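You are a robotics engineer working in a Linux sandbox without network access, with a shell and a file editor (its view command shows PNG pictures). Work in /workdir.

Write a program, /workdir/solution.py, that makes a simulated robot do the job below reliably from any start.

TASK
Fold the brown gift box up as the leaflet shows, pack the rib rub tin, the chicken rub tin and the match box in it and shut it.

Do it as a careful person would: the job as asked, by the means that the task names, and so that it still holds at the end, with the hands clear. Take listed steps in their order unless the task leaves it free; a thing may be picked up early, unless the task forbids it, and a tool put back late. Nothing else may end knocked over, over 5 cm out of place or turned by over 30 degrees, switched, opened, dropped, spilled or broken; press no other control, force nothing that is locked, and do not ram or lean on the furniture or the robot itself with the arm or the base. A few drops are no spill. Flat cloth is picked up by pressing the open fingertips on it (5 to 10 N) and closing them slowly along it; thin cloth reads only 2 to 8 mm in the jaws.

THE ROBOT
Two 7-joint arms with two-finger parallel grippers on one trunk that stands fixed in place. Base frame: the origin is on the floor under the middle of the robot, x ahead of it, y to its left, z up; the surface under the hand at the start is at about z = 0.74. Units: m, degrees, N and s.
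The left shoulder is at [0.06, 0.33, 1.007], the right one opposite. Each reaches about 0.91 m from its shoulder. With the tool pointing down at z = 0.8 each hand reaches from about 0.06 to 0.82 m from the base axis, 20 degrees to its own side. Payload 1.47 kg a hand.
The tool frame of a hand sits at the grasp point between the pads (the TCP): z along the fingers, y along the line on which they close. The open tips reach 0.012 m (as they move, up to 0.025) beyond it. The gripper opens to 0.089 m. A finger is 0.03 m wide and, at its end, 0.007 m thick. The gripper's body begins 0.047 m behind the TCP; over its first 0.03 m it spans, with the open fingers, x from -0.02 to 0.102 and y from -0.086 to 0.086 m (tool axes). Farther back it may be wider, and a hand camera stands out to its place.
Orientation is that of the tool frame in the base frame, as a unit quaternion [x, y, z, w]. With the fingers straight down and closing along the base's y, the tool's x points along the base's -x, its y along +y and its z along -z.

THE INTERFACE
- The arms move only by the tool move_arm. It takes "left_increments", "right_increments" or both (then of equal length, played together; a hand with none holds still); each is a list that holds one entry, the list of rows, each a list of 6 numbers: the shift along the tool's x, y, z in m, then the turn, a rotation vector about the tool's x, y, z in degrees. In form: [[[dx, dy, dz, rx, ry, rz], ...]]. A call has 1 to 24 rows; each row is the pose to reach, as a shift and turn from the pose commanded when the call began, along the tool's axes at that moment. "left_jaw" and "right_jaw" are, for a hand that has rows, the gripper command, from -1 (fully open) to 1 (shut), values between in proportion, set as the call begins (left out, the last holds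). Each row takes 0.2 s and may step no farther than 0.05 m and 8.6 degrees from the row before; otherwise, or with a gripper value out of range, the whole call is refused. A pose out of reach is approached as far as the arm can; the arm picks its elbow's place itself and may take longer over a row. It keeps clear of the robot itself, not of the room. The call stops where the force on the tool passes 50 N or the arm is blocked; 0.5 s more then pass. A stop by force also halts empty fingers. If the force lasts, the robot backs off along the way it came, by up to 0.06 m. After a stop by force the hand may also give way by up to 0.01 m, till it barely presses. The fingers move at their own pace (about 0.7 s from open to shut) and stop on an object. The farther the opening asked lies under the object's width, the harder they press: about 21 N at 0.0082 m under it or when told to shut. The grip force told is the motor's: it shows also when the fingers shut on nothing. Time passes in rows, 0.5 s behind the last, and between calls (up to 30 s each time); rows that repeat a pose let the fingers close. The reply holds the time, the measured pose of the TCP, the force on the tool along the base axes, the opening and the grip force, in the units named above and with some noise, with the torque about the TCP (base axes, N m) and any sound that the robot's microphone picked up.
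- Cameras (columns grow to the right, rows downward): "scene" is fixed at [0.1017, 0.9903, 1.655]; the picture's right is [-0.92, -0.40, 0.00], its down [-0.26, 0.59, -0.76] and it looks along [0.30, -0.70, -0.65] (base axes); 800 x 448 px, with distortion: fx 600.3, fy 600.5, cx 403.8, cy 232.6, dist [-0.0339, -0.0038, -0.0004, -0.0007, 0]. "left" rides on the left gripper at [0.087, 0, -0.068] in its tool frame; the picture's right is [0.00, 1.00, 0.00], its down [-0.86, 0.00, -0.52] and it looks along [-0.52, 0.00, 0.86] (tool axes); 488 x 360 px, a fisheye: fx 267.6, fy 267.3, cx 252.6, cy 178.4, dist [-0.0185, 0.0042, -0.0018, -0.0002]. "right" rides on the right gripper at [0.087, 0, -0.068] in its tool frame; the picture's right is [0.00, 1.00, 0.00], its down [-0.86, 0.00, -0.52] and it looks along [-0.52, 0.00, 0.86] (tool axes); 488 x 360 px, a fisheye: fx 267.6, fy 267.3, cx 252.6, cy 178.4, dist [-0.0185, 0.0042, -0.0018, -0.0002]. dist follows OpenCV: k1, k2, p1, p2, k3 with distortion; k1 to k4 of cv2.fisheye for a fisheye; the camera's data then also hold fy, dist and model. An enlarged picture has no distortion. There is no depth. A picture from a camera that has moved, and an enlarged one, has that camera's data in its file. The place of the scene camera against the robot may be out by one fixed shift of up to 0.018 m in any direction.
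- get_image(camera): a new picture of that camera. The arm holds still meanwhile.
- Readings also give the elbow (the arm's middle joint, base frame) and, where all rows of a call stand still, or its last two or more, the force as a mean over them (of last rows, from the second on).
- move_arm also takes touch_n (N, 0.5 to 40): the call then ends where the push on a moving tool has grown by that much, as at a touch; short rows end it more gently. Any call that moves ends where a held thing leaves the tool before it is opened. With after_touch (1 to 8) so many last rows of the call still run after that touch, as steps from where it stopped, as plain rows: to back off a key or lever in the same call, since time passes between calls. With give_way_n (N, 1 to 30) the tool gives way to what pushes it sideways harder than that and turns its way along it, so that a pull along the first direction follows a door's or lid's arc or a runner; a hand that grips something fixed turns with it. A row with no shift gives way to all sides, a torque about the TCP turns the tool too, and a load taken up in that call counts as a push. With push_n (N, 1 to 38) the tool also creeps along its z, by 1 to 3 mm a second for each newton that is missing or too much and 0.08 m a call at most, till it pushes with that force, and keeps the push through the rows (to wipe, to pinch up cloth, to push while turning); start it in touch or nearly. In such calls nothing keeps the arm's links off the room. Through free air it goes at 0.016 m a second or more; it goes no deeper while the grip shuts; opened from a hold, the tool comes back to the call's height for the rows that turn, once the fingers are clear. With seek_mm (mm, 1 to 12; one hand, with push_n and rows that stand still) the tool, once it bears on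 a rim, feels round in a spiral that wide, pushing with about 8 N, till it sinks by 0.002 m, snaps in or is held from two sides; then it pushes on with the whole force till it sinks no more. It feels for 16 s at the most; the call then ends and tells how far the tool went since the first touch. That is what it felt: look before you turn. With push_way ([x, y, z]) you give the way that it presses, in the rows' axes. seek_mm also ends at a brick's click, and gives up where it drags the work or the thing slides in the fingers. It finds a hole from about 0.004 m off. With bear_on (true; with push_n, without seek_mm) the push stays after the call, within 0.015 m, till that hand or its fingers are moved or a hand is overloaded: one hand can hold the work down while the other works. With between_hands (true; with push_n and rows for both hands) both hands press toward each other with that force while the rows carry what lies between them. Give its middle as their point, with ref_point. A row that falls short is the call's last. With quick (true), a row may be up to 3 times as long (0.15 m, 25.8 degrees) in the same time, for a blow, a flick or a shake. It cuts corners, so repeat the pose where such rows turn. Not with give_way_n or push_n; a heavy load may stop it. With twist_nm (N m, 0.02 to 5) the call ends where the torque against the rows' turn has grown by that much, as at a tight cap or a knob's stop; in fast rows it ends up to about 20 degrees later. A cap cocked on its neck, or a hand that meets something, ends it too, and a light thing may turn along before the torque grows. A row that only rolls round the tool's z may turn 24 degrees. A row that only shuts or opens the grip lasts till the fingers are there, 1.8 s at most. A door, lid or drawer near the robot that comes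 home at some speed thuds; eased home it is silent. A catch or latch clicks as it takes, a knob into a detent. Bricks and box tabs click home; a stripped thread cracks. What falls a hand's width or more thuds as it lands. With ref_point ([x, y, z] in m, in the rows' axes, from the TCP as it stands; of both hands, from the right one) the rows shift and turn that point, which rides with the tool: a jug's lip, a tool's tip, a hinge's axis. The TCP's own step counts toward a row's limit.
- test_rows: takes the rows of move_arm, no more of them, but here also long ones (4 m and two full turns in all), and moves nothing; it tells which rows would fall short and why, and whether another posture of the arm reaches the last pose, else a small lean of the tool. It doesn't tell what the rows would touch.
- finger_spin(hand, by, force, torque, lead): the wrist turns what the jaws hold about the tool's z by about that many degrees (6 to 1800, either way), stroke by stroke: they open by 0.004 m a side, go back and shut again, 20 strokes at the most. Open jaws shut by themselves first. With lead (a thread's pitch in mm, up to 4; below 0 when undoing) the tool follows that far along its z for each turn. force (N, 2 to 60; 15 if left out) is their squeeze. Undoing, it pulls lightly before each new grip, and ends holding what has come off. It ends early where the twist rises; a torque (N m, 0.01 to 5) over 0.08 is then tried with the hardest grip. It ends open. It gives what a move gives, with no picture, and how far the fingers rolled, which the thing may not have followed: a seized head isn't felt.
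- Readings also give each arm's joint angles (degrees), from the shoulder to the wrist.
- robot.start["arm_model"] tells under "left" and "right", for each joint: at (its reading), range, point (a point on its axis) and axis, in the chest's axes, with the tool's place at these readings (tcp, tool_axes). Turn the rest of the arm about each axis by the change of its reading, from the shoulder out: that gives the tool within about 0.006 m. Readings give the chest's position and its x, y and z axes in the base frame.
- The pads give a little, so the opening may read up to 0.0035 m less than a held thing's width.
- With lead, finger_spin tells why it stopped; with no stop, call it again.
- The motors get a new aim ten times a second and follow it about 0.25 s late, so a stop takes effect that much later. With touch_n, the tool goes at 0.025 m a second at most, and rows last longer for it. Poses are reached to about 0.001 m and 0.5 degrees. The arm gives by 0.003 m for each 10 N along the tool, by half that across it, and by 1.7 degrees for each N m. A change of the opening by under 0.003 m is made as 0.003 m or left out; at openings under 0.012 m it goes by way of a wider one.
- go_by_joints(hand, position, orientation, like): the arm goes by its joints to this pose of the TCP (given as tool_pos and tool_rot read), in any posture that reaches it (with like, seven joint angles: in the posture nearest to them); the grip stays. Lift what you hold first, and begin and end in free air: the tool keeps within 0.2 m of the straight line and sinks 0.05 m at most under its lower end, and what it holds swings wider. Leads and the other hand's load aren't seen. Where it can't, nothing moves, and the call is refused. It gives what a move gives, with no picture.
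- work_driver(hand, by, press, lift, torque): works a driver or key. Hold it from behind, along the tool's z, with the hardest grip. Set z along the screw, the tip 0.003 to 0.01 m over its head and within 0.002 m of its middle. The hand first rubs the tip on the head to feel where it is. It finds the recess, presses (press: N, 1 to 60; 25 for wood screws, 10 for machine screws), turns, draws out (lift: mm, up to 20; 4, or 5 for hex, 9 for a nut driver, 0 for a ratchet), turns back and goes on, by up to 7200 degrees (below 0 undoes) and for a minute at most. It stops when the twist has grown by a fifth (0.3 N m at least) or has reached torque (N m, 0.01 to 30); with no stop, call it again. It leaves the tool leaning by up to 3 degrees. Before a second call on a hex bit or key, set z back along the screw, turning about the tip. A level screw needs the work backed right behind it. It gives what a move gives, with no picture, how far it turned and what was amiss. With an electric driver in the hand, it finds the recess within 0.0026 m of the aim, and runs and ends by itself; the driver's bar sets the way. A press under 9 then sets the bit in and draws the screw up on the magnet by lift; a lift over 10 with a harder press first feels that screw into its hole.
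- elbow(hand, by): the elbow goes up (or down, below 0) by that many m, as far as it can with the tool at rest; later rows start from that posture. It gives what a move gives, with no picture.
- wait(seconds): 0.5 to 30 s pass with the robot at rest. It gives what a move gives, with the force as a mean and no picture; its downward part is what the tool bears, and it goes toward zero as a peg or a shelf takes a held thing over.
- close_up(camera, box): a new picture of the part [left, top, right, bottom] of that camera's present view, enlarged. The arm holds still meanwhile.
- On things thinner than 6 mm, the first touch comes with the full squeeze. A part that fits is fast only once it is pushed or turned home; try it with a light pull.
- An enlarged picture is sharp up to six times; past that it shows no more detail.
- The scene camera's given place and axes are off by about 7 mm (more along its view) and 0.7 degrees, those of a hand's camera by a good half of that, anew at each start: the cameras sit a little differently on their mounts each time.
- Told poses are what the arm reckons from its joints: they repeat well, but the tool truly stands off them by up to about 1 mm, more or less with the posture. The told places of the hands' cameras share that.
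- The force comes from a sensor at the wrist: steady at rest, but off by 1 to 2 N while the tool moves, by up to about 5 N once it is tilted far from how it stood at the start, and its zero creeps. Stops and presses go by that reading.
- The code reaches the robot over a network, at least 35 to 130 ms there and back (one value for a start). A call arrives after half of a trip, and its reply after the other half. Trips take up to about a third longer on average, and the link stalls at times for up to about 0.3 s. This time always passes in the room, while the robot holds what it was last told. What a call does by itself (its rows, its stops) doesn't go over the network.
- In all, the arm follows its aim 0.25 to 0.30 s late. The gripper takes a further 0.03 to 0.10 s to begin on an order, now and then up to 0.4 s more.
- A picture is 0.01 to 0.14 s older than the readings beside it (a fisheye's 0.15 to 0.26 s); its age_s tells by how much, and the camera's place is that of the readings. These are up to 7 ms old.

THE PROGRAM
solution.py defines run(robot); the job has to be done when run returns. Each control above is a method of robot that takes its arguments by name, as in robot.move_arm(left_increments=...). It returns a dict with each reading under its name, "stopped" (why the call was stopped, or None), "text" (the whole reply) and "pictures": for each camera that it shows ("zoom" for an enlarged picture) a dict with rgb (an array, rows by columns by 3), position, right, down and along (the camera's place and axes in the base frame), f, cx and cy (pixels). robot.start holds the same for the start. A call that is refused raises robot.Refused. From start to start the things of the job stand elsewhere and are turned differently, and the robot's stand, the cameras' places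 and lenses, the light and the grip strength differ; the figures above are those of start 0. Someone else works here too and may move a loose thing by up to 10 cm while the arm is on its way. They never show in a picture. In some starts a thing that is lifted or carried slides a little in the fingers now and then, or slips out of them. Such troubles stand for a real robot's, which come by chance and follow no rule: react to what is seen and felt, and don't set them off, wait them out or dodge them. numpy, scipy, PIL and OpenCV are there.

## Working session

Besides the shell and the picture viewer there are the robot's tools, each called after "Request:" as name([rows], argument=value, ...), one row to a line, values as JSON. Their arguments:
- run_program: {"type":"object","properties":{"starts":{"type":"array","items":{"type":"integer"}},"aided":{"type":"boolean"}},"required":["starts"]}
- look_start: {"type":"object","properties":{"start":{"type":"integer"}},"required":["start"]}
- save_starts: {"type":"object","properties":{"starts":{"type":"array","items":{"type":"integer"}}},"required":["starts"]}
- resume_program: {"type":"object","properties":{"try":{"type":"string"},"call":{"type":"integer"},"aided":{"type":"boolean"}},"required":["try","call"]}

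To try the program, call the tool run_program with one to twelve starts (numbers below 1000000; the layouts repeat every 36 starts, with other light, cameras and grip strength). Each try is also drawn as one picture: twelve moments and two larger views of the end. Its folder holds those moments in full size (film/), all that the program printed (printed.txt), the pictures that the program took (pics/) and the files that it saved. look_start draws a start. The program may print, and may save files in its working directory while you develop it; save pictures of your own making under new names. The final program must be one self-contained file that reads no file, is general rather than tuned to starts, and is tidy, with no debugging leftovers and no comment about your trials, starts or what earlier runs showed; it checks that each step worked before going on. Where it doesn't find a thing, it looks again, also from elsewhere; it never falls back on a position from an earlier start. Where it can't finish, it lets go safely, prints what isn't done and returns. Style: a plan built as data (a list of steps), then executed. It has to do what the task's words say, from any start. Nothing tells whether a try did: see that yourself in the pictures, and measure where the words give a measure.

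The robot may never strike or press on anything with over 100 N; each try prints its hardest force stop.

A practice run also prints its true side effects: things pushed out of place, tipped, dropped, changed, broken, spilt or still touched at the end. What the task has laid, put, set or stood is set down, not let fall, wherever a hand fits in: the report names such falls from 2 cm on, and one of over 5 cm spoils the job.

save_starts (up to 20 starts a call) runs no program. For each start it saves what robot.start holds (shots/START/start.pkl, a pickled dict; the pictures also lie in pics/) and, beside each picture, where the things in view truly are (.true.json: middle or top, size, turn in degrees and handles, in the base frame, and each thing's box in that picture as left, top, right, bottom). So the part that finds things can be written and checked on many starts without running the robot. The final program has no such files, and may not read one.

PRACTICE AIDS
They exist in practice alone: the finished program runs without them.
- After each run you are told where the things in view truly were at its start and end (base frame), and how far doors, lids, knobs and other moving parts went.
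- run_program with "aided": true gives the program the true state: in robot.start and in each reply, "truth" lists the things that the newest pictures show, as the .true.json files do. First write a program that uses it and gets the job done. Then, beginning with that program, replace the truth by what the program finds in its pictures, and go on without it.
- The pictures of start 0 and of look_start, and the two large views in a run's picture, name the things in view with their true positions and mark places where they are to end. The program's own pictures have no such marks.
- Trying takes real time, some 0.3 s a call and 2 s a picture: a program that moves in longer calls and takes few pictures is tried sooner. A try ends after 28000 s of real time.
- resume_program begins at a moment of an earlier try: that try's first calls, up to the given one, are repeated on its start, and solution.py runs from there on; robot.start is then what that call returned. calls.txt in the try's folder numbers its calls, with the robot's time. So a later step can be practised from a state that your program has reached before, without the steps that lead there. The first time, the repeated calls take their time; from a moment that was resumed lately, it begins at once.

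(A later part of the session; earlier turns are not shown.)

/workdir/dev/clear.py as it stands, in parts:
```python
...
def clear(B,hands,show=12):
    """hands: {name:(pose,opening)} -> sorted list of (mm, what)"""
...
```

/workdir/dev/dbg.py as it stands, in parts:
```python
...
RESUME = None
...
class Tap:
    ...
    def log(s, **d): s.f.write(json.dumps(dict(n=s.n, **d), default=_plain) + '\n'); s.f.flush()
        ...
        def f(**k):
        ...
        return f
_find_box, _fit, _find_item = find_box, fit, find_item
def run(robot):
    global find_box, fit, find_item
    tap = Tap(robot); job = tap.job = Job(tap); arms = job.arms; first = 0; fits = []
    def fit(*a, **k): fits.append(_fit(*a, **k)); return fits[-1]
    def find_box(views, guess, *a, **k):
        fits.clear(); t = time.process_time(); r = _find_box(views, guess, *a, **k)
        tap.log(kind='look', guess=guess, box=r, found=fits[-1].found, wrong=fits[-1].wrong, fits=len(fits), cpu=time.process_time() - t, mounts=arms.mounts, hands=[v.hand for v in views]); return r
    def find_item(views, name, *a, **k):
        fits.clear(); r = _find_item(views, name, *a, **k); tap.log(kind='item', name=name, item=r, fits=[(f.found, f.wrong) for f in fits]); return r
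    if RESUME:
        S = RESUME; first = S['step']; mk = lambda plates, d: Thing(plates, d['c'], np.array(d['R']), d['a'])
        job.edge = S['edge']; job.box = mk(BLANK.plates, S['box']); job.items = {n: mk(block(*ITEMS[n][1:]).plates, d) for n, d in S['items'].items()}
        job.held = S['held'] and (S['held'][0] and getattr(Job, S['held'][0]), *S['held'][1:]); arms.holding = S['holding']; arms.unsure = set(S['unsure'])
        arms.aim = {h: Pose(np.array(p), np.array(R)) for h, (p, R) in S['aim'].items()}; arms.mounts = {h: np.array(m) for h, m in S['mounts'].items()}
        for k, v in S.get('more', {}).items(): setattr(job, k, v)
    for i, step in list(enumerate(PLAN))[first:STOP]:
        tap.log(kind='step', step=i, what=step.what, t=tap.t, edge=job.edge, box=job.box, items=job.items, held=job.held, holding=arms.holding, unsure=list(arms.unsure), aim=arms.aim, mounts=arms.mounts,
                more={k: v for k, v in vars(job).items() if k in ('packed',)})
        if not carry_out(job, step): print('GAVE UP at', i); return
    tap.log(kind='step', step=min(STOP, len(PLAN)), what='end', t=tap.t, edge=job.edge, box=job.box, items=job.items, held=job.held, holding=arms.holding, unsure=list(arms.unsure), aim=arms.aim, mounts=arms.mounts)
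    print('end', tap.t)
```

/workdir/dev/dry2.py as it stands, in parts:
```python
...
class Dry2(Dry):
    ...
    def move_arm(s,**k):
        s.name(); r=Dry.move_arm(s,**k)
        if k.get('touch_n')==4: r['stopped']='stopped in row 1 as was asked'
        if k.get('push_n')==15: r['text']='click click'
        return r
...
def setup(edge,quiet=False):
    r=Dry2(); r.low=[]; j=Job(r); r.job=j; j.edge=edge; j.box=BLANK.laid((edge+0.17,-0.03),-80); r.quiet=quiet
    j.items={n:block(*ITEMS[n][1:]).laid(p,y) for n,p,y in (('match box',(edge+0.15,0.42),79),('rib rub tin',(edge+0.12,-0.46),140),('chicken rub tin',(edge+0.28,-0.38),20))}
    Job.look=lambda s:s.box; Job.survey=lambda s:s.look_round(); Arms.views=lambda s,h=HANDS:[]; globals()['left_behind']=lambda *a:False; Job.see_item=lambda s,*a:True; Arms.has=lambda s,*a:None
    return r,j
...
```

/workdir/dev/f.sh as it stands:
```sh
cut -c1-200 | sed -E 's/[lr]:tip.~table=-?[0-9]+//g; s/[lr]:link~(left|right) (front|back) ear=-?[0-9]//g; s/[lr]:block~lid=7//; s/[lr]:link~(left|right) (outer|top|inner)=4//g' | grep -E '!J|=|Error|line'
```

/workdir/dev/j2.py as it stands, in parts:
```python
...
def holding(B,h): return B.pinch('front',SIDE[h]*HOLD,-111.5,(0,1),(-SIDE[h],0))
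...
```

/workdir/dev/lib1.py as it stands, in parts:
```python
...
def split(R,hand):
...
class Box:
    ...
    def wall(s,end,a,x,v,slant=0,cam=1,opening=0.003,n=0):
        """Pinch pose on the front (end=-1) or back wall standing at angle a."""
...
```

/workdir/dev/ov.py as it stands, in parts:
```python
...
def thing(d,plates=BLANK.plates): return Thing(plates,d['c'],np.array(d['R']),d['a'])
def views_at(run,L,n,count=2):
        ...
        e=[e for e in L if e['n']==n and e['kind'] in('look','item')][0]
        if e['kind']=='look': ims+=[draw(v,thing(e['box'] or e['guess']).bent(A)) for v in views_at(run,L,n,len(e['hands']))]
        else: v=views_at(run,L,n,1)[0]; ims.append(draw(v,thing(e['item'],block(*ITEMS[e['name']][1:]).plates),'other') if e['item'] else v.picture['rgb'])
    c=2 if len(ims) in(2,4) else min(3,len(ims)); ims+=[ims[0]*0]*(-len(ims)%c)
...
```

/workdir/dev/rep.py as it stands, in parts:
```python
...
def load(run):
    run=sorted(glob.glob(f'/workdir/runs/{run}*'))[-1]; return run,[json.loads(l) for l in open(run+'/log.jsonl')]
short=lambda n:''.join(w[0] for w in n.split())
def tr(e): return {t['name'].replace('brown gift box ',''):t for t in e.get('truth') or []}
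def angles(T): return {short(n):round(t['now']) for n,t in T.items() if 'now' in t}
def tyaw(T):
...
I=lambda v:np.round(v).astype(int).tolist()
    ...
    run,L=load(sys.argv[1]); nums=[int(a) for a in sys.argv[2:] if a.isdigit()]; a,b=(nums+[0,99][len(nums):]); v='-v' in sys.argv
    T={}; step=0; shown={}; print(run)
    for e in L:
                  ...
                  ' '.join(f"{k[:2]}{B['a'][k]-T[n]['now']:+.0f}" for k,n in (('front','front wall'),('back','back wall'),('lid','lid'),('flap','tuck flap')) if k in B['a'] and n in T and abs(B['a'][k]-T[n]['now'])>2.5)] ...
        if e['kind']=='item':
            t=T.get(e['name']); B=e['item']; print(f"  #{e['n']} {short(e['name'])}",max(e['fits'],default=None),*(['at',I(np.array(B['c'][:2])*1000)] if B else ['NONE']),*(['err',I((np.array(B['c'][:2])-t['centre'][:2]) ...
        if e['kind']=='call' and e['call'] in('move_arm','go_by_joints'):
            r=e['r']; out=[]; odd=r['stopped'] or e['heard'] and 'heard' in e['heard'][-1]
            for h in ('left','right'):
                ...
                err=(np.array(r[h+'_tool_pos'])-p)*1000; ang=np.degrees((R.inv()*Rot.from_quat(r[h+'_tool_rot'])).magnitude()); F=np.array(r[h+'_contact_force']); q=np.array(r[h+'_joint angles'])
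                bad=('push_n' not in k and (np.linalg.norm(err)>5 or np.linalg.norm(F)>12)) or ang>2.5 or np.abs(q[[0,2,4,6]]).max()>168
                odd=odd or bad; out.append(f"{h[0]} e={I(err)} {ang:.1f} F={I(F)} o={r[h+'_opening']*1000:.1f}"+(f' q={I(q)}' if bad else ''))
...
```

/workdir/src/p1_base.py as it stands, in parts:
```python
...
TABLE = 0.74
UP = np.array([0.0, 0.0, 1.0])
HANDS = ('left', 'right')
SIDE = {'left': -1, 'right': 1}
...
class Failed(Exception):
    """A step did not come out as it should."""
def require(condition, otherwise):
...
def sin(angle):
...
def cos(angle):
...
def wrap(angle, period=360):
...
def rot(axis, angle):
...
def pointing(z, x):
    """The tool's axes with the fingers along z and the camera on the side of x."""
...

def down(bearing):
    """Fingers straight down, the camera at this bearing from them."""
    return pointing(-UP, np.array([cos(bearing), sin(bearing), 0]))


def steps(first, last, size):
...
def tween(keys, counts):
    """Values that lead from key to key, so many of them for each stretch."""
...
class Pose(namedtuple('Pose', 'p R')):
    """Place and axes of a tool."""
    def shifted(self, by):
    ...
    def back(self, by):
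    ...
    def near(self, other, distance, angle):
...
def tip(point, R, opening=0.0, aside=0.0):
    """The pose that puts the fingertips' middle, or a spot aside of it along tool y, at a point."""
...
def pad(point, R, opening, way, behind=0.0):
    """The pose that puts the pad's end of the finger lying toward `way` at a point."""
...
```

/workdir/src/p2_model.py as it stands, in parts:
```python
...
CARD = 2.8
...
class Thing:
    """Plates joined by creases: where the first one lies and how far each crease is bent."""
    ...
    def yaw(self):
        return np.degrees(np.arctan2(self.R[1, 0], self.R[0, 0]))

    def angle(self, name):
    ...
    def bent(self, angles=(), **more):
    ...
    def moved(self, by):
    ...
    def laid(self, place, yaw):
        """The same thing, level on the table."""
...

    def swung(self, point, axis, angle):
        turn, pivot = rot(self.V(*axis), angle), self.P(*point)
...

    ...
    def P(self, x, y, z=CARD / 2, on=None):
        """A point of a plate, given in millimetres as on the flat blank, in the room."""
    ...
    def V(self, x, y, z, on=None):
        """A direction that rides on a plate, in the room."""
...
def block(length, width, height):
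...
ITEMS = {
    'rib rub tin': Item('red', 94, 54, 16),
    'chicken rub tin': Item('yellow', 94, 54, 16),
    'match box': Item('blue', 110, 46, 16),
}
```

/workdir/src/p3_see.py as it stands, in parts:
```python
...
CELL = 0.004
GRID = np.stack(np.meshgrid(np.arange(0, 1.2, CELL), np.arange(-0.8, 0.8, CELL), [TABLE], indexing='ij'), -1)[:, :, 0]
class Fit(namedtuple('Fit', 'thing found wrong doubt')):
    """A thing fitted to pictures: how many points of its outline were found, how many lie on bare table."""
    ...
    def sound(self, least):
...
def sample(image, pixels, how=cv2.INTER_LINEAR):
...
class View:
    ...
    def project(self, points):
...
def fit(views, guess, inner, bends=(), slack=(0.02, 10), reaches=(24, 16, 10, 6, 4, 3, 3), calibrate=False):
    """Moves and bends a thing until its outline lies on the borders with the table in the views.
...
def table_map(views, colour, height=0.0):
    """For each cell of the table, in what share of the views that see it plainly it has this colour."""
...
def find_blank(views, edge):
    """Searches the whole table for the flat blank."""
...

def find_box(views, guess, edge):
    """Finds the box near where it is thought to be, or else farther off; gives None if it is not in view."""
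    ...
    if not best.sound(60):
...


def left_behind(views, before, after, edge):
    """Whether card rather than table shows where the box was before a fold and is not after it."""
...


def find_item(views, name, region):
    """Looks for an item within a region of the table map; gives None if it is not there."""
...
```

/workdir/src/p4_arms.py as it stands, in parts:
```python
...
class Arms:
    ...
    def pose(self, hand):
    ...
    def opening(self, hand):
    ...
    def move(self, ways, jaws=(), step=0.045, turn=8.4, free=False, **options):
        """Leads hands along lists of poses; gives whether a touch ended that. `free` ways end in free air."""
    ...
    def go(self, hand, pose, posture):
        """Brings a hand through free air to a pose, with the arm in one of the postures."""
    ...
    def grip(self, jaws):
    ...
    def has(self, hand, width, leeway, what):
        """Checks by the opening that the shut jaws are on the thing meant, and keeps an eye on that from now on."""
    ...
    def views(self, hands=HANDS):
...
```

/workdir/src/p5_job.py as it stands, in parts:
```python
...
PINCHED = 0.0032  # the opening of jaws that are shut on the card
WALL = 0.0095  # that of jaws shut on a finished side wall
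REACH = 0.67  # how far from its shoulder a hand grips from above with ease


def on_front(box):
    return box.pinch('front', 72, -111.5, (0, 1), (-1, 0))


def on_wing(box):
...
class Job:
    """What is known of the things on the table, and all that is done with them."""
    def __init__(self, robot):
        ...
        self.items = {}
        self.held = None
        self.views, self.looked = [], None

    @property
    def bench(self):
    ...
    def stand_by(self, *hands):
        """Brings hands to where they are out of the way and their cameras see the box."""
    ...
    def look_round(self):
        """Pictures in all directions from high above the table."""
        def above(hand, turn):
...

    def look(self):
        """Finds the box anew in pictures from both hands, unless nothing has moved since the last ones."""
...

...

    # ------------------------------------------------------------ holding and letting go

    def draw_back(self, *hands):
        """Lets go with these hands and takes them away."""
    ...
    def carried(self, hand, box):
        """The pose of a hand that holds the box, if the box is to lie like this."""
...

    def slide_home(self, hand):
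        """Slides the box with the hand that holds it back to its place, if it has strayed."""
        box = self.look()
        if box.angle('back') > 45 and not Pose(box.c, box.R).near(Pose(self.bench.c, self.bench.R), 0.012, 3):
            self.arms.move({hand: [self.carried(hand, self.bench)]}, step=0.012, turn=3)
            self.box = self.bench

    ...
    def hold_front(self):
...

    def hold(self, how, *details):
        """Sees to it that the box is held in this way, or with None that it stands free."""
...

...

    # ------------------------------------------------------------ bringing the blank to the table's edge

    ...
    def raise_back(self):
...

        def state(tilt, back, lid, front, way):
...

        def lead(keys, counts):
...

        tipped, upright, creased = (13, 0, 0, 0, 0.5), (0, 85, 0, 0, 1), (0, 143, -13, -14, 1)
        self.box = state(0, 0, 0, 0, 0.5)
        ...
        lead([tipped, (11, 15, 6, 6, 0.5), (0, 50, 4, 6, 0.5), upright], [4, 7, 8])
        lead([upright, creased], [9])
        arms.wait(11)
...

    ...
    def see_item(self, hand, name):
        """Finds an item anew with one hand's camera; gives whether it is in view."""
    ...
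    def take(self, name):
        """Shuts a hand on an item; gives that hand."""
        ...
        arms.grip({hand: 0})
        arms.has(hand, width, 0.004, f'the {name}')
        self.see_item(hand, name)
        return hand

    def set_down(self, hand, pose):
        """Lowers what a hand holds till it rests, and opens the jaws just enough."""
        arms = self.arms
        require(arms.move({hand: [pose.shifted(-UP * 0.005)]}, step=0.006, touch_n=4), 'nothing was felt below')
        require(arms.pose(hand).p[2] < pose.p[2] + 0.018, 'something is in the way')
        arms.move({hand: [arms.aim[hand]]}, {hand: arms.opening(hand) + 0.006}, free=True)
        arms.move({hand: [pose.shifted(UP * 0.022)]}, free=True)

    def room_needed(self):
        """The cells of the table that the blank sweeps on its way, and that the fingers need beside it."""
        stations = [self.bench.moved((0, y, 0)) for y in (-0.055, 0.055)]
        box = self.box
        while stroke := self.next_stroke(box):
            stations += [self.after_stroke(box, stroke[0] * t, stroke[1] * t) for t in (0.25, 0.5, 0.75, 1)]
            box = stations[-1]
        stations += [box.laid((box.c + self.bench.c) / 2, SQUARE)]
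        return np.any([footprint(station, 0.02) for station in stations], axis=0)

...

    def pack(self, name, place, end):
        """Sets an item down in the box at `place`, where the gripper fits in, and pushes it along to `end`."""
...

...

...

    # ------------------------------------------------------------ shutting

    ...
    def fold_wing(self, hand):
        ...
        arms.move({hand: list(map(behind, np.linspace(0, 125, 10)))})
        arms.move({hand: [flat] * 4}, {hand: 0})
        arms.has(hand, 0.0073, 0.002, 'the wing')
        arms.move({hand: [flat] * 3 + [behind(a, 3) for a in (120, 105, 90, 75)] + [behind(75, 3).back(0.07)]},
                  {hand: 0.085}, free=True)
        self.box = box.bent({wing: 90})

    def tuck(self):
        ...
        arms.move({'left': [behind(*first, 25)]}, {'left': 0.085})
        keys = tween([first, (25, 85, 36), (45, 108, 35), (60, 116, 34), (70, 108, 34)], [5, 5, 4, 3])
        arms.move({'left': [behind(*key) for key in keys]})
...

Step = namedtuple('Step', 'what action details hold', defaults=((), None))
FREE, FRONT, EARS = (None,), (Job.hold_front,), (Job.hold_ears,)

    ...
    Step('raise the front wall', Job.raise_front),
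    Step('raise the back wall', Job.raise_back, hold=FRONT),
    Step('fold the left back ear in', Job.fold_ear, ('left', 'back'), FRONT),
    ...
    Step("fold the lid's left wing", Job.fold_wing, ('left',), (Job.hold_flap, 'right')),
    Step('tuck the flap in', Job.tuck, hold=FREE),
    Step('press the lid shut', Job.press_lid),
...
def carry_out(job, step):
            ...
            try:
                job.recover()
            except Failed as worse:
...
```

```bash
cd /workdir && cat dev/e14.py | head -70; ls runs | sed -n '20,34p'; grep -n "pictures\|get_image" runs/036_start12/calls.txt | tail -3; tail -12 runs/036_start12/calls.txt | cut -c1-150
```

```text
def run(robot):
    g=Rig(robot)
    def test(h,poses,tag):
        r=robot.test_rows(**{h+'_increments':g.rows(h,poses)}); print(tag,'|',r['text'][:230].replace('\n',' '))
    import time
    r=robot.go_by_joints(hand='right',position=[0.42,-0.30,1.02],orientation=list(Rot.from_matrix(down(-90)).as_quat()),like=[0,0,0,125,0,55,90])
    g.r=r; print(r['time'],r['right_joint angles'],r['text'][:100]); g.cmd['right']=g.meas('right')
    r=robot.go_by_joints(hand='left',position=[0.42,0.30,1.02],orientation=list(Rot.from_matrix(down(90)).as_quat()),like=[0,0,0,125,0,55,90])
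    g.r=r; print(r['time'],r['left_joint angles']); g.cmd['left']=g.meas('left')
    for y in (-0.05,0.05):
      for x,t in ((0.17,25),(0.17,45),(0.2,45),(0.1,45)):
        P=tip([x,y,0.80],rot([0,1,0],-t)@down(-90),0.04)
        test('right',[(np.array([0.36,y,0.95]),down(-90)),(P[0]+[0.1,0,0.02],P[1]),P],f'{x},{y},{t}')
    g.pic('right'); g.pic('left')
022_start27
022_start9
023_start12
024_start12
025_start12
026_start12
027_start12
028_start12
029_start12
030_start12
031_start12
032_start12
033_start0
033_start10
033_start18
286:286 489.5 s get_image
302:302 519.2 s get_image
303:303 519.4 s get_image
292 503.5 s move_arm
293 504.7 s move_arm
294 505.9 s move_arm
295 508.8 s go_by_joints
296 510.1 s move_arm
297 513.0 s move_arm
298 513.9 s move_arm
299 515.9 s move_arm
300 518.0 s go_by_joints
301 519.1 s wait
302 519.2 s get_image
303 519.4 s get_image
```

```bash
cd /workdir && sed -n 1,40p dev/clear.py; grep -ln "tuck" dev/*.py; for r in 027 028 029 030 031 032; do echo == $r; cut -c1-220 runs/${r}*/printed.txt | tail -8; done
```

```text
exec(open('/workdir/dev/lib1.py').read()); exec(open('/workdir/dev/model.py').read())
def _samples(poly,d=5):
    poly=np.array(poly,float); pts=[]
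    for a,b in zip(poly,np.roll(poly,-1,0)):
        n=int(np.linalg.norm(b-a)/2.5)+1; pts+=[a+(b-a)*t for t in np.arange(n)/n]
    c=poly.astype(np.float32)
    pts+=[(x,y) for x in np.arange(poly[:,0].min(),poly[:,0].max(),d) for y in np.arange(poly[:,1].min(),poly[:,1].max(),d) if cv2.pointPolygonTest(c,(float(x),float(y)),False)>0]
    p=np.array(pts); return np.c_[p,np.full(len(p),1.4)]/1000
SAMP={n:_samples(v[3]) for n,v in PANELS.items()}
def parts(o):
    o=o*1000; zt=tipz(o/1000)*1000; L=[]
    for s,nm in ((1,'+'),(-1,'-')):
        L.append(('tip'+nm,'b',(0,s*(o/2+3.15),zt-21),(16,3.15,21)))
        L.append(('tip'+nm,'b',(0,s*(o/2+9.3),zt-26),(8.5,3,18)))
        L.append(('link','c',(0,s*(o/2+8),zt-44),(0,s*(o/2+26),zt-61),7.5))
        L.append(('link','c',(0,s*(o/2+28),zt-63),(0,s*(o/2+31),zt-80),9))
        L.append(('link','c',(0,s*(o/2+31),zt-80),(0,s*35,-91),9))
        for x in (-9,9): L.append(('link','c',(x,s*(o/2+11),zt-46),(x,s*20,-76),6))
    L+=[('body','b',(0,0,-56),(22,30,9)),('body','b',(0,0,-80),(30,45,15)),('body','b',(0,0,-122),(37,52,28)),('block','b',(-48,0,-125),(12,25,25)),
        ('cam','c',(90,0,-76),(90,0,-76),24),('cam','c',(37,0,-130),(87,0,-78),7),('wrist','c',(0,0,-190),(0,0,-250),47)]
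    return L
def sdf(part,q):
    if part[1]=='b':
        d=np.abs(q-part[2])-part[3]; return np.linalg.norm(np.maximum(d,0),axis=1)+np.minimum(d.max(1),0)
    a,b=np.array(part[2],float),np.array(part[3],float); ab=b-a; t=np.clip((q-a)@ab/max(ab@ab,1e-9),0,1)
    return np.linalg.norm(q-a-t[:,None]*ab,axis=1)-part[4]
_S=np.array([v for v in np.ndindex(3,3,3)],float)-1
def skin(o):
    out=[]
    for p in parts(o):
        if p[1]=='b': out.append((p[0],np.array(p[2])+_S*p[3]))
        else:
            u=_S[np.abs(_S).sum(1)>0]; u=u/np.linalg.norm(u,axis=1)[:,None]
            out.append((p[0],np.vstack([np.array(p[2])+(np.array(p[3])-p[2])*t+u*p[4] for t in (0,.5,1)])))
    return out
def clear(B,hands,show=12):
    """hands: {name:(pose,opening)} -> sorted list of (mm, what)"""
    res={}
    W={n:(lambda R,c:SAMP[n]@R.T+c)(*B.frame(n)) for n in PANELS} if B else {}
    def put(k,d): res[k]=min(res.get(k,1e9),d)
dev/dbg.py
dev/j3.py
dev/model.py
dev/off1.py
dev/rep.py
== 027
#6 t=184 0.012 [0.533, -0.003, 0.742] -88.0 0 bw=88 fw=89 lbe=89 lfe=89 rbe=90 rfe=90 riw=109 row=90 rwt=69
   grip 8.2
#7[clamp] r e=[-0.  0. -1.] 0.6 F=[-1. -1.  0.] o=9.6 
#7 t=185 shut [0.533, -0.002, 0.742] -88.0 0 bw=88 fw=89 lbe=90 lfe=89 rbe=90 rfe=90 riw=110 row=90 rwt=70
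   grip 19.7
#9[open] r e=[ 1. -0. -0.] 0.1 F=[ 0. -0.  0.] o=50.1 
#9 t=187 open [0.532, -0.002, 0.742] -88.0 0 bw=88 fw=89 lbe=90 lfe=90 rbe=90 rfe=90 riw=101 row=90 rwt=78
   grip 0.1
== 028
#16 t=214 clamp [0.53, -0.001, 0.742] -88.0 0 fw=89 lbe=69 lfe=90 lwt=30 rbe=90 riw=94 row=90 rwt=86
#17[open] l e=[-0. -0. -0.] 0.2 F=[ 0. -1. -0.] o=69.6 
#17 t=215 open [0.53, -0.001, 0.742] -88.0 0 fw=89 lbe=69 lfe=74 lwt=30 rbe=90 riw=94 row=90 rwt=86
#18[seat] l e=[ 2. -1. -6.] 0.5 F=[-2.  2. 12.] o=69.6 
#18 t=217 seat [0.531, -0.002, 0.742] -88.0 0 fw=91 lbe=69 lfe=74 lwt=30 rbe=90 riw=94 row=90 rwt=86
   tcp z 0.02870000000000006
#19[up] l e=[-1.  0. -4.] 0.2 F=[ 0. -0. -1.] o=69.6 
#19 t=218 seated [0.53, -0.001, 0.742] -88.0 0 fw=90 lbe=69 lfe=74 lwt=30 rbe=90 riw=94 row=90 rwt=86
== 029
#84[up] l e=[ 1.  0. -0.] 0.2 F=[-0. -0. -1.] o=84.0 
#84[up] r e=[-1.  0. -1.] 0.3 F=[-0. -0. -0.] o=0.0 
#84 t=378 free [0.496, 0.002, 0.741] -89.0 0 bw=91 fw=89 lfe=90 liw=92 llw=90 low=90 lwt=88 l=73 rlw=103 rwt=86 tf=102
#86[over lid] l e=[1. 0. 0.] 0.6 F=[0. 0. 1.] o=0.0 
#87[press] l e=[ 1. -1. 19.] 0.6 F=[0. 1. 1.] o=0.0 [ 15  19  26 115 -10  49 138]in row 4 (left hand): the force on the tool changed by as much as was asked; 
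#87 t=381 pressed [0.496, 0.002, 0.741] -89.0 0 bw=91 fw=89 lfe=90 liw=92 llw=89 lwt=88 l=82 riw=93 rlw=104 rwt=86 tf=96
#88[up] l e=[-1.  0. -1.] 0.4 F=[ 0. -0. -1.] o=0.0 
#89 t=386 end [0.496, 0.002, 0.741] -89.0 0 fw=89 lfe=90 llw=89 lwt=88 l=82 rbe=90 riw=93 rlw=103 row=90 rwt=86 tf=96
== 030
#6[z73] l e=[ 1. -1. 13.] 0.5 F=[-7.  7. 24.] o=0.0 [ 16  17  26 118 -10  46 138]
#6 t=390  [0.496, 0.002, 0.741] -89.0 0 bw=90 fw=89 lfe=90 liw=92 llw=88 lwt=88 l=85 rbe=90 riw=93 rlw=109 rwt=86 tf=94
#7[z71] l e=[ 1. -1. 14.] 0.6 F=[-8.  7. 27.] o=0.0 [ 16  17  26 118 -10  46 139]
#7 t=391  [0.496, 0.002, 0.741] -89.0 0 bw=90 fw=89 lfe=90 liw=92 llw=88 lwt=88 l=85 rbe=90 riw=93 rlw=110 rwt=86 tf=94
#8[up] l e=[-0.  0. -2.] 0.2 F=[-0. -0. -1.] o=0.0 
#8 t=392 up [0.496, 0.002, 0.741] -89.0 0 bw=90 fw=89 lfe=90 liw=92 llw=89 lwt=88 l=85 rbe=90 riw=93 rlw=110 rwt=86 tf=94
#9 t=403 later [0.496, 0.002, 0.741] -89.0 0 bw=90 fw=89 lfe=90 liw=92 llw=89 lwt=88 l=85 rbe=90 riw=93 rlw=110 rwt=86 tf=94
#10[away] l e=[-1.  0. -1.] 0.4 F=[-0.  0. -1.] o=0.0 
== 031
#8 t=84 rest later [0.553, -0.002, 0.742] -90.0 0 fw=70
#10[max] l e=[1. 0. 2.] 0.9 F=[3. 1. 5.] o=3.2 [-32  42  24 119  72  80 -16]
#11 t=87 max [0.548, 0.001, 0.741] -89.0 0 fw=58 lbe=-3 l=-6
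#12 t=118 held [0.548, 0.001, 0.741] -89.0 0 fw=58 lbe=-5 l=-7
#13[unfold] l e=[-1. -2. -1.] 0.6 F=[-1. -1.  2.] o=3.2 [-24  50  22  94  72  84  44]
#14 t=121 unfold [0.553, -0.001, 0.742] -90.0 0 fw=70 l=-4
#16 t=122 rest [0.553, -0.001, 0.743] -91.0 1 fw=70
#17 t=128 rest later [0.553, -0.001, 0.743] -91.0 1 fw=70
== 032
unfolded 83.4 -3.9 True
free 78.7 -1.7 False
later 78.7 -1.7 False
```

```bash
cd /workdir && cat > /tmp/m.py <<'E'
import sys; sys.argv=['x']
exec(open('/workdir/dev/ov.py').read())
run,L=load('036')
COL={'table':(0,160,160),'card':(190,140,80),'red':(255,0,0),'yellow':(255,255,0),'blue':(0,0,255),'grey':(128,128,128),'green':(0,255,0)}
rows=[]
for n in (249,286):
    r=[]
    for v in views_at(run,L,n):
        m=np.zeros_like(v.picture['rgb'])
        for k,c in COL.items(): m[v.masks[k]>0]=c
        r+=[cv2.resize(a[60:300,130:370],None,fx=1.3,fy=1.3,interpolation=cv2.INTER_NEAREST) for a in (v.picture['rgb'],m)]
    rows.append(np.hstack(r))
cv2.imwrite('/tmp/a.png',np.vstack(rows)[...,::-1])
E
python3 /tmp/m.py
```

```text
(no output)
```

View /tmp/a.png

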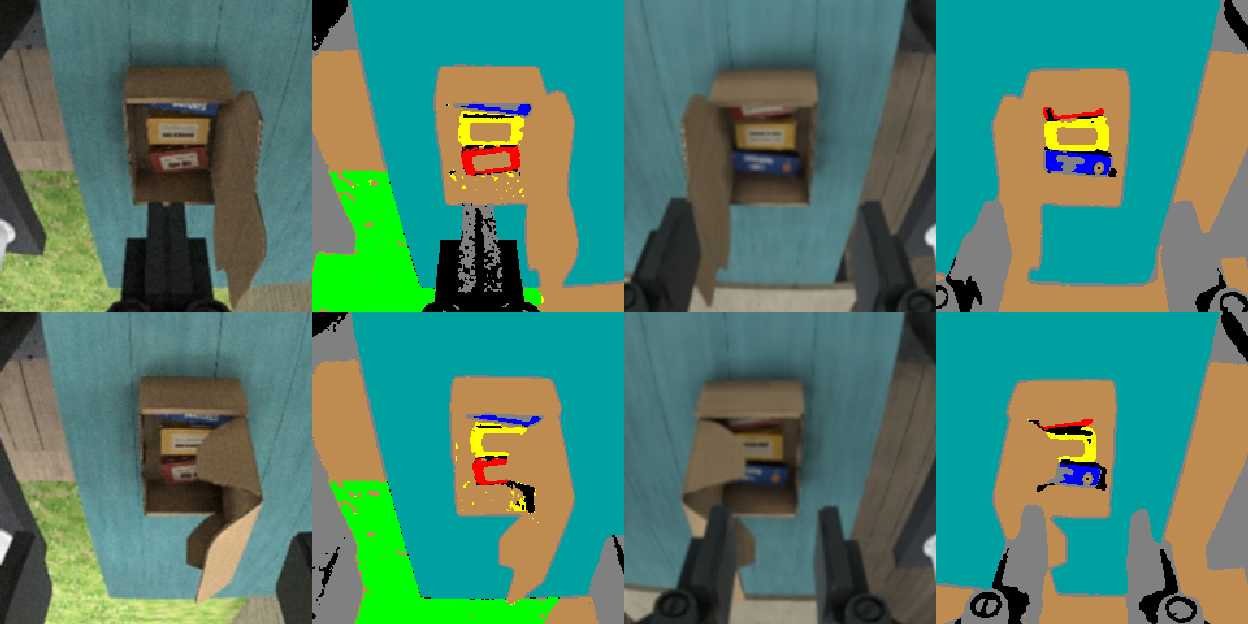

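```bash
cd /workdir && cat > dev/inbox.py <<'E'
"""inbox.py RUN...: the items' true places in the box, and the state at the end."""
import sys; _a=sys.argv[1:]; __name__='m'; exec(open('/workdir/dev/rep.py').read())
def final(run):
    run,L=load(run); T={}; rel={}
    for e in L:
        if e['kind']=='call':
            now=tr(e); T.update(now); b=now.get('brown gift box')
            for n in ('match box','rib rub tin','chicken rub tin'):
                if n in now and b and 'left outer wall' in T:
                    y=tyaw(T); c,s=np.cos(np.radians(y)),np.sin(np.radians(y)); d=(np.array(now[n]['centre'])-b['centre'])*1000
                    rel[short(n)]=I([c*d[0]+s*d[1],-s*d[0]+c*d[1],d[2],wrap(now[n]['yaw']-y-90,180)])
    A=angles(T); print(run.split('/')[-1],rel,{k:A.get(k) for k in ('l','tf','llw','rlw','liw','riw')})
for r in _a:
    for d in sorted(glob.glob(f'/workdir/runs/{r}*')): final(d.split('/')[-1])
E
sed -i "s|run=sorted(glob.glob(f'/workdir/runs/{run}\*'))\[-1\]; return run|run=(glob.glob(f'/workdir/runs/{run}') or sorted(glob.glob(f'/workdir/runs/{run}*')))[-1]; return run|" dev/rep.py; python3 dev/inbox.py 036; python3 - <<'E'
import json
L=[json.loads(l) for l in open('/workdir/runs/036_start12/log.jsonl')]
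e=[e for e in L if e['n']==249 and e['kind']=='call'][0]
print([t for t in e['truth'] if t['name'] in('match box','brown gift box inside','brown gift box')])
E
```

```text
036_start12 {'mb': [-67, 4, 10, -8], 'rrt': [63, 9, 10, 9], 'crt': [-3, 6, 10, 0]} {'l': 91, 'tf': 88, 'llw': 89, 'rlw': 89, 'liw': 92, 'riw': 92}
[{'name': 'brown gift box', 'centre': [0.499, 0.003, 0.741], 'size': [0.216, 0.133, 0.003], 'yaw': -89.0, 'tilt': 0, 'foot_top_z': [0.74, 0.743]}, {'name': 'brown gift box inside', 'top': [0.503, 0.003, 0.743], 'size': [0.172, 0.106], 'yaw': -89.0}, {'name': 'match box', 'centre': [0.505, 0.069, 0.751], 'size': [0.11, 0.046, 0.016], 'yaw': -8.0, 'tilt': 0, 'foot_top_z': [0.743, 0.759]}]
```

```bash
cd /workdir && python3 - <<'E'
p='src/p3_see.py'; s=open(p).read()
def rep(a,b):
    global s
    assert s.count(a)==1,(s.count(a),a); s=s.replace(a,b)
def cut(a,b,new):
    global s
    i=s.index(a); j=s.index(b,i) if b else len(s); s=s[:i]+new+s[j:]
cut('def find_box(','def left_behind(','''def best_of(fits):
    return max(fits, key=lambda result: result.score, default=None)


def find_box(views, guess, ways, edge):
    """Finds the box near where it is thought to be, or else farther off; gives None if it is not in view.

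    `ways` are other ways in which it may be folded.
    """
    def settle(start):
        bends = [name for name in ('front', 'back', 'lid', 'flap') if start.angle(name if name == 'front' else 'back')]
        return fit(views, start, 'card', dict.fromkeys(bends, 4))

    def settle_any(start):
        return best_of(settle(start.bent(way)) for way in ({}, *ways))

    best = settle_any(guess)
    if not best.sound(60):
        if guess.angle('back'):
            starts = [guess.moved((x, y, 0)) for x, y in product(np.arange(-0.1, 0.11, 0.05), repeat=2)]
        else:
            starts = [find_blank(views, edge).bent(guess.angles)]
        rough = best_of(fit(views, start, 'card', slack=(0.03, 15), reaches=(24, 20, 12, 8, 4)) for start in starts)
        best = settle_any(rough.thing)
    return best.thing if best.sound(60) else None


''')
cut('def find_item(',None,'''def patches(cells):
    """The rectangles round the patches of a map: middle as (row, column), area, and turn of the long side."""
    cells = cv2.morphologyEx(cells.astype(np.uint8), cv2.MORPH_CLOSE, np.ones((5, 5)))
    for contour in cv2.findContours(cells, cv2.RETR_EXTERNAL, cv2.CHAIN_APPROX_NONE)[0]:
        (column, row), (across, along), angle = cv2.minAreaRect(contour)
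        yield np.array([row, column]), cv2.contourArea(cv2.convexHull(contour)), 90 * (across > along) - angle


def fit_item(views, guess):
    return fit(views, guess, 'other', slack=(0.01, 10), reaches=(12, 8, 5, 3, 3))


def find_item(views, name, region):
    """Looks for an item within a region of the table map; gives None if it is not there."""
    item = ITEMS[name]
    size = item.length * item.width * 1e-6 / CELL ** 2
    cells = (table_map(views, item.colour, item.height / 1000) > 0.4) & region
    best = best_of(fit_item(views, block(*item[1:]).laid(GRID[0, 0, :2] + middle * CELL, yaw + turn))
                   for middle, area, yaw in patches(cells) if 0.3 < area / size < 2 for turn in (0, 90))
    return best.thing if best and best.sound(15) else None


def find_packed(views, name, box):
    """The place on the box's floor where an item's colour shows; None if it is not in the box."""
    item = ITEMS[name]
    floor = np.stack(np.meshgrid(np.arange(-104, 105, 2), np.arange(-66, 67, 2), [CARD + item.height / 2],
                                 indexing='ij'), -1)[:, :, 0]
    seen = []
    for view in views:
        cells = sample(view.masks[item.colour], view.project(box.c + floor @ box.R.T / 1000), cv2.INTER_NEAREST)
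        seen += patches(cv2.morphologyEx(cells, cv2.MORPH_OPEN, np.ones((3, 3))))
    middle, area, _ = max(seen, key=lambda patch: patch[1], default=(None, 0, None))
    return floor[0, 0, :2] + 2 * middle if 4 * area > 0.4 * item.length * item.width else None
''')
open(p,'w').write(s)

p='src/p2_model.py'; s=open(p).read()
rep('''    def swung(self, point, axis, angle):''','''    def carried(self, start, end):
        """The same thing after a ride with a tool from one pose to another."""
        turn = end.R @ start.R.T
        return Thing(self.plates, end.p + turn @ (self.c - start.p), turn @ self.R, self.angles)

    def swung(self, point, axis, angle):''')
open(p,'w').write(s)

p='src/p5_job.py'; s=open(p).read()
rep('''        self.held = None
        self.views, self.looked = [], None
''','''        self.held = None
        self.load = None
        self.views, self.looked = [], None
''')
cut('    def look(self):','    # ------------------------------------------------------------ holding and','''    def pictures(self):
        """Pictures from both hands: new ones, unless nothing has happened since the last."""
        if self.looked is not self.arms.reply:
            self.views = self.arms.views()
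            self.looked = self.arms.reply
        return self.views

    def look(self, *ways):
        """Finds the box anew; `ways` are other ways in which it may be folded by now."""
        found = find_box(self.pictures(), self.box, ways, self.edge)
        require(found, 'the box is not in view')
        self.box = found
        return found

    def search_box(self, ways):
        """With both hands free: finds the box, from other places too if need be."""
        found = find_box(self.pictures(), self.box, ways, self.edge)
        if not found:
            found = find_box(self.look_round(), self.box, ways, self.edge)
            self.stand_by(*HANDS)
        require(found, 'the box is not in view')
        self.box = found

    def confirm_fold(self, plate, angle):
        """Checks by looking that a plate has left the place where it stood unfolded."""
        self.box = self.box.bent({plate: angle})
        folded = self.look()
        if left_behind(self.pictures(), folded.bent({plate: 0}), folded, self.edge):
            self.box = folded.bent({plate: 0})
            raise Failed(f'the {plate} did not fold')

''')
rep('''    def slide_home(self, hand):
        """Slides the box with the hand that holds it back to its place, if it has strayed."""
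        box = self.look()
        if box.angle('back') > 45 and not Pose(box.c, box.R).near(Pose(self.bench.c, self.bench.R), 0.012, 3):
''','''    def strayed(self, distance, angle):
        box, bench = self.box, self.bench
        return box.angle('back') > 45 and not Pose(box.c, box.R).near(Pose(bench.c, bench.R), distance, angle)

    def slide_home(self, hand):
        """Slides the box with the hand that holds it back to its place, if it has strayed."""
        self.look()
        if self.strayed(0.012, 3):
''')
cut('    def hold(self, how, *details):','    # ------------------------------------------------------------ bringing the blank','''    def stand_free(self, *ways):
        """Both hands let go and stand by, and the box is at its place."""
        self.draw_back(*HANDS)
        self.search_box(ways)
        if self.strayed(0.035, 8) and self.box.angle('lid') < 20:
            self.hold_front()
            self.draw_back('right')

    def hold(self, how, *details):
        """Sees to it that the box is held in this way."""
        if self.held != (how, *details):
            how(self, *details)
            self.held = (how, *details)

    def recover(self, ways):
        """After a mishap: what is still carried is set down, and the hands let go."""
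        load, self.load, self.held = self.load, None, None
        if load and load.hand in self.arms.holding:
            self.put_back(*load)
        self.arms.holding.clear()
        if self.edge is not None:
            self.stand_free(*ways)

''')
cut('''        tipped, upright, creased = (13''','''        lead([upright, creased], [9])''','''        first = max(0, box.angle('back'))
        start, upright, creased = (13 * (first < 25), first, 0, 0, 0.5), (0, 85, 0, 0, 1), (0, 143, -13, -14, 1)
        self.box = state(0, first, 0, 0, 0.5)
        arms.move({'right': [on_front(state(*key)) for key in tween([(0, first, 0, 0, 0), start], [6])]})
        wing = on_wing(state(*start))
        arms.go('left', wing.back(0.08).shifted(UP * 0.1), 'wing' if first < 45 else 'lid')
        arms.move({'left': [wing.back(0.06), wing]}, {'left': 0.05}, step=0.025)
        arms.grip({'left': 0})
        arms.has('left', PINCHED, 0.0012, "the lid's wing")
        rising = [key for key in [(11, 15, 6, 6, 0.5), (0, 50, 4, 6, 0.5)] if key[1] > first]
        lead([start, *rising, upright], [4, 7, 8][2 - len(rising):])
''')
rep('''        arms.has(hand, width, 0.004, f'the {name}')
        self.see_item(hand, name)
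        return hand
''','''        arms.has(hand, width, 0.004, f'the {name}')
        self.load = Load(hand, pose)
        return hand
''')
cut('    def set_down(self, hand, pose):','    def room_needed(','''    def set_down(self, hand, pose):
        """Lowers what a hand holds till it rests, and opens the jaws just enough."""
        arms = self.arms
        arms.move({hand: [pose.shifted(-UP * 0.005)]}, step=0.006, touch_n=4)
        require(arms.pose(hand).p[2] < pose.p[2] + 0.018, 'something is in the way')
        self.load = None
        arms.move({hand: [arms.aim[hand]]}, {hand: arms.opening(hand) + 0.006}, free=True)
        arms.move({hand: [pose.shifted(UP * 0.022)]}, free=True)

    def put_back(self, hand, pose):
        """Takes what a hand holds high over everything to a place on the table and sets it down."""
        aim, high = self.arms.aim[hand], pose.shifted(UP * 0.11)
        self.arms.move({hand: [aim.shifted(UP * (high.p[2] - aim.p[2])), high]})
        self.set_down(hand, pose)

''')
cut('    def pack(self, name, place, end):','    # ------------------------------------------------------------ shutting','''    def in_box(self, x, y, z, opening=0.0):
        """The pose with the fingertips at this place and the jaws closing along the box."""
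        return tip(self.box.P(x, y, z), pointing(-UP, self.box.V(0, -1, 0)) @ rot((0, 1, 0), -3), opening)

    def put_in(self, name, place):
        """Carries an item low over the table to the box, looks how it sits in the jaws, and sets it down inside."""
        arms, width = self.arms, ITEMS[name].width / 1000
        hand = self.take(name)
        k, grasp = SIDE[hand], arms.aim[hand]
        lifted, beside = grasp.shifted(UP * 0.03), self.in_box(k * 215, -8, 36, width)
        turn = k * (k * (bearing(beside.R) - bearing(grasp.R)) % 360)
        way = [Pose(lifted.p + (beside.p - lifted.p) * t, rot(UP, turn * t) @ grasp.R) for t in steps(0, 1, 0.25)]
        arms.move({hand: [lifted, *way]})
        self.load = Load(hand, beside.shifted(-UP * 0.03))
        self.items[name] = item = self.items[name].carried(grasp, arms.aim[hand])

        self.look()
        seen = fit_item([view for view in self.pictures() if view.hand == hand], item)
        ahead = ((seen.thing if seen.sound(12) else item).c - arms.aim[hand].p) @ arms.aim[hand].R[:, 0] * 1000
        require(-32 < ahead < 4, f'the {name} has slid in the jaws')
        arms.move({hand: [beside.shifted(UP * 0.065), self.in_box(place, 4 + ahead, 101, width)]})
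        self.set_down(hand, self.in_box(place, 4 + ahead, 9, width))
        return hand

    def push_along(self, hand, name, place, end):
        """The shut fingers push an item in the box from one place toward an end wall."""
        way = np.sign(end)
        behind = way * (ITEMS[name].width / 2 + 12.3)
        first, last = place - behind - way * 5, end - behind
        self.arms.move({hand: [self.in_box(first, 1, 30)] * 2}, {hand: 0})
        require(not self.arms.move({hand: [self.in_box(first, 1, 6)]}, touch_n=6), f'a finger came down on the {name}')
        self.arms.move({hand: [self.in_box(last, 1, 6), self.in_box(last - way * 4, 1, 20)]}, step=0.01)

    def pack(self, name, place, end):
        """Sets an item down in the box at `place`, where the gripper fits in, and pushes it along to `end`."""
        arms = self.arms
        seen = find_packed(self.pictures(), name, self.look())
        if seen is None:
            hand, x = self.put_in(name, place), place
        else:
            hand, x = 'left' if end < 0 else 'right', seen[0]
            arms.go(hand, self.in_box(0, -8, 140), 'ears')
        if end != place and (end - x) * np.sign(end) > 5:
            self.push_along(hand, name, x, end)
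        arms.move({hand: [arms.aim[hand].shifted(UP * 0.09), self.in_box(SIDE[hand] * 150, -8, 140)]})
        self.stand_by(hand)
        seen = find_packed(self.pictures(), name, self.look())
        require(seen is not None, f'the {name} is not in the box')
        require(end == place or (end - seen[0]) * np.sign(end) < 8, f'the {name} is not at its end of the box')

''')
rep('''        arms.move({hand: [flat] * 4}, {hand: 0})
        arms.has(hand, 0.0073, 0.002, 'the wing')
        arms.move({hand: [flat] * 3 + [behind(a, 3) for a in (120, 105, 90, 75)] + [behind(75, 3).back(0.07)]},
                  {hand: 0.085}, free=True)
        self.box = box.bent({wing: 90})
''','''        arms.move({hand: [flat] * 4}, {hand: 0.012})
        arms.move({hand: [flat] * 3 + [behind(a, 3) for a in (120, 105, 90, 75)] + [behind(75, 3).back(0.07)]},
                  {hand: 0.085}, free=True)
        self.draw_back(hand)
        self.confirm_fold(wing, 88)
''')
cut('''        keys = tween([first, (25, 85''','''Step = namedtuple(''','''        keys = [first] + [(max(lid, first[0]), flap, 36) for lid, flap in ((25, 85), (45, 108), (58, 118)) if flap > first[1]]
        arms.move({'left': [behind(*key) for key in tween(keys, [5] * 3)]})
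        # The front finger now keeps the flap inside, while the rear one pushes the lid down.
        pressing = (-47, 96), (-48, 89), (-53, 86), (-62, 84), (-73, 82), (-73, 79)
        arms.move({'left': [pad(box.P(-15, y, z), R, 0.085, front) for y, z in pressing]}, step=0.004)
        arms.move({'left': [arms.aim['left'].shifted(UP * 0.1)],
                   'right': [stop.shifted(box.V(0, 0.02, 0)), stop.shifted(box.V(0.14, 0.03, 0.06))]}, free=True)
        self.stand_by(*HANDS)
        self.box = box.bent(lid=75, flap=100)
        box = self.look(*SHUTTING)
        require(box.angle('lid') > 63 and box.angle('flap') > 80, 'the flap did not go in')

    def press_lid(self):
        arms, box = self.arms, self.look()

        def at(z):
            return tip(box.P(0, -48, z), pointing(-UP, box.V(-1, 0, 0)))

        arms.go('left', at(180), 'tuck')
        arms.move({'left': [at(150)] * 3 + [at(135)]}, {'left': 0})
        arms.move({'left': [at(73.5)]}, step=0.005, touch_n=18)
        short = arms.pose('left').p[2] - at(76).p[2]
        self.draw_back('left')
        self.box = box.bent(lid=90, flap=90)
        require(short < 0.004, 'something keeps the lid up')
        require(self.look(*SHUTTING).angle('lid') > 80, 'the lid did not stay shut')


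''')
rep('''Step = namedtuple('Step', 'what action details hold', defaults=((), None))
FREE, FRONT, EARS = (None,), (Job.hold_front,), (Job.hold_ears,)''','''# A step: what it does, by which action, how the box is held for it, and how the box may be folded if it fails.
Step = namedtuple('Step', 'what action details hold ways', defaults=((), None, ()))
FREE, FRONT, EARS = (Job.stand_free,), (Job.hold_front,), (Job.hold_ears,)''')
rep("Job.raise_back, hold=FRONT)","Job.raise_back, hold=FRONT, ways=RISING)")
rep("Job.tuck, hold=FREE)","Job.tuck, hold=FREE, ways=SHUTTING)")
rep("job.recover()","job.recover(step.ways)")
rep('''REACH = 0.67  # how far from its shoulder a hand grips from above with ease
''','''REACH = 0.67  # how far from its shoulder a hand grips from above with ease
RISING = [{'back': angle} for angle in range(0, 90, 15)]
SHUTTING = [{'lid': lid, 'flap': flap}
            for lid, flap in ((5, 55), (25, 60), (45, 65), (56, 100), (65, 60), (68, 105), (80, 55), (85, 95))]
Load = namedtuple('Load', 'hand rest')  # a hand that carries an item, and where it could set it down
''')
open(p,'w').write(s)
p='src/p1_base.py'; s=open(p).read()
rep('''def down(bearing):
    """Fingers straight down, the camera at this bearing from them."""
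    return pointing(-UP, np.array([cos(bearing), sin(bearing), 0]))
''','''def down(angle):
    """Fingers straight down, the camera at this bearing from them."""
    return pointing(-UP, np.array([cos(angle), sin(angle), 0]))


def bearing(R):
    """Which way a frame's x axis points, seen from above."""
    return np.degrees(np.arctan2(R[1, 0], R[0, 0]))
''')
open(p,'w').write(s)
p='src/p2_model.py'; s=open(p).read()
rep("return np.degrees(np.arctan2(self.R[1, 0], self.R[0, 0]))","return bearing(self.R)")
open(p,'w').write(s)

p='dev/dbg.py'; s=open(p).read()
rep('''    if RESUME:
        S =''','''    def find_packed(views, name, box):
        r = _find_packed(views, name, box); tap.log(kind='packed', name=name, at=r); return r
    def fit_item(views, guess):
        r = _fit_item(views, guess)
        if guess.c[2] > TABLE + 0.01: tap.log(kind='inhand', guess=guess, item=r.thing, found=r.found, wrong=r.wrong)
        return r
    if RESUME:
        S =''')
rep('_find_box, _fit, _find_item = find_box, fit, find_item','_find_box, _fit, _find_item, _find_packed, _fit_item = find_box, fit, find_item, find_packed, fit_item')
rep('global find_box, fit, find_item','global find_box, fit, find_item, find_packed, fit_item')
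rep("box=r, found=fits[-1].found, wrong=fits[-1].wrong,","box=r, found=([f for f in fits if f.thing is r] or fits)[-1].found, wrong=([f for f in fits if f.thing is r] or fits)[-1].wrong,")
open(p,'w').write(s)
p='dev/rep.py'; s=open(p).read()
rep('''        if e['kind']=='item':''','''        if e['kind']=='packed' and e['at'] is not None:
            t,b=T[e['name']],T['brown gift box']; y=np.radians(tyaw(T)); d=(np.array(t['centre'])-b['centre'])*1000
            print(f"  #{e['n']} {short(e['name'])} packed",I(e['at']),'true',I([np.cos(y)*d[0]+np.sin(y)*d[1],-np.sin(y)*d[0]+np.cos(y)*d[1],d[2],wrap(t['yaw']-tyaw(T)-90,180)]))
        if e['kind']=='inhand':
            c=np.array(e['item']['c']); t=min([T[n] for n in ('match box','rib rub tin','chicken rub tin') if n in T],key=lambda t:np.linalg.norm(t['centre']-c))
            print(f"  #{e['n']} in hand {e['found']}/{e['wrong']} moved",I((c-e['guess']['c'])*1000),'err',I((c+[0,0,0.008]-t['centre'])*1000),'tilt',t['tilt'])
        if e['kind']=='item':''')
rep("    T={}; step=0;","    lastn=-1; T={}; step=0;")
rep("        if e['kind']=='look':\n","        if e['kind']=='look' and (e['n']!=lastn or e['fits']>1):\n            lastn=e['n']\n")
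rep("or np.abs(q[[0,2,4,6]]).max()>168","or np.abs(q[[0,2,4,6]]).max()>172")
rep("odd=r['stopped'] or e['heard']","odd=r['stopped'] and not e['at'][0].startswith('set_down') or e['heard']")
rep("bad=('push_n' not in k and (np.linalg.norm(err)>5","bad=('push_n' not in k and (np.linalg.norm(err)>(9 if 'touch_n' in k else 6)")
open(p,'w').write(s)
p='dev/dry2.py'; s=open(p).read()
rep("Job.look=lambda s:s.box;","Job.look=lambda s,*a:s.box; Job.search_box=lambda s,*a:None; P={}; globals()['find_packed']=lambda v,n,b:(P.setdefault(n,[None,(dict(m=-66,r=62,c=-4)[n[0]],4)])).pop(0); globals()['fit_item']=lambda v,g:Fit(g,30,0,{});")
open(p,'w').write(s)
E
sed -i "s/        if k.get('touch_n')==4: r/        if k.get('touch_n')==4 and len(k.get('left_increments',k.get('right_increments'))[0])<24: r/" dev/dry2.py
python3 dev/dry2.py 0.325 10 18 -q | sh dev/f.sh | cut -c1-200
cat > /tmp/m.py <<'E'
import sys; sys.argv=['x']
exec(open('/workdir/dev/ov.py').read())
run,L=load('036')
for n in (194,213,232,249):
    e=[e for e in L if e['n']==n and e['kind']=='look'][0]; V=views_at(run,L,n)
    print(n,[find_packed(V,k,thing(e['box'])) for k in ITEMS])
E
python3 /tmp/m.py
```

```text
  224 put_in:551   l[6, 10, 9, 137, -5, 30, -161] !J7:14 
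  226 put_in:559   l[19, 16, 18, 116, -9, 47, -138] !J7:12 
  250 take:485     r[5, 9, -21, 147, 5, 22, -161] !J7:14 
  251 take:486     r[5, 9, -21, 147, 5, 22, -161] !J7:14  
  253 put_in:551   r[21, 10, -6, 137, 0, 30, -165] !J7:10 
  255 put_in:559   r[34, 16, 2, 116, -3, 46, -142] !J7:11 
  284 put_in:559   r[5, 23, 37, 111, -20, 50, -127] !J7:12 
  366 stand_by:67 watch l[2, -12, -1, 108, 15, 84, 90] l:link~flap=5
194 [None, None, None]
213 [None, None, array([-71.5,   9.1])]
232 [array([68.2,  8.8]), None, array([-71.1,   9.2])]
249 [array([72.,  8.]), array([-6.1,  7.1]), array([-71.5,   9.8])]
```

```bash
cd /workdir && sed -i 's|\[CARD + item.height / 2\]|[CARD + item.height]|' src/p3_see.py && python3 /tmp/m.py && python3 dev/build.py
```

```text
194 [None, None, None]
213 [None, None, array([-62.2,   9.4])]
232 [array([58. ,  7.3]), None, array([-62. ,   6.1])]
249 [array([63.4,  7.9]), array([2.4, 6.2]), array([-62.8,   8.7])]
1453 lines
```

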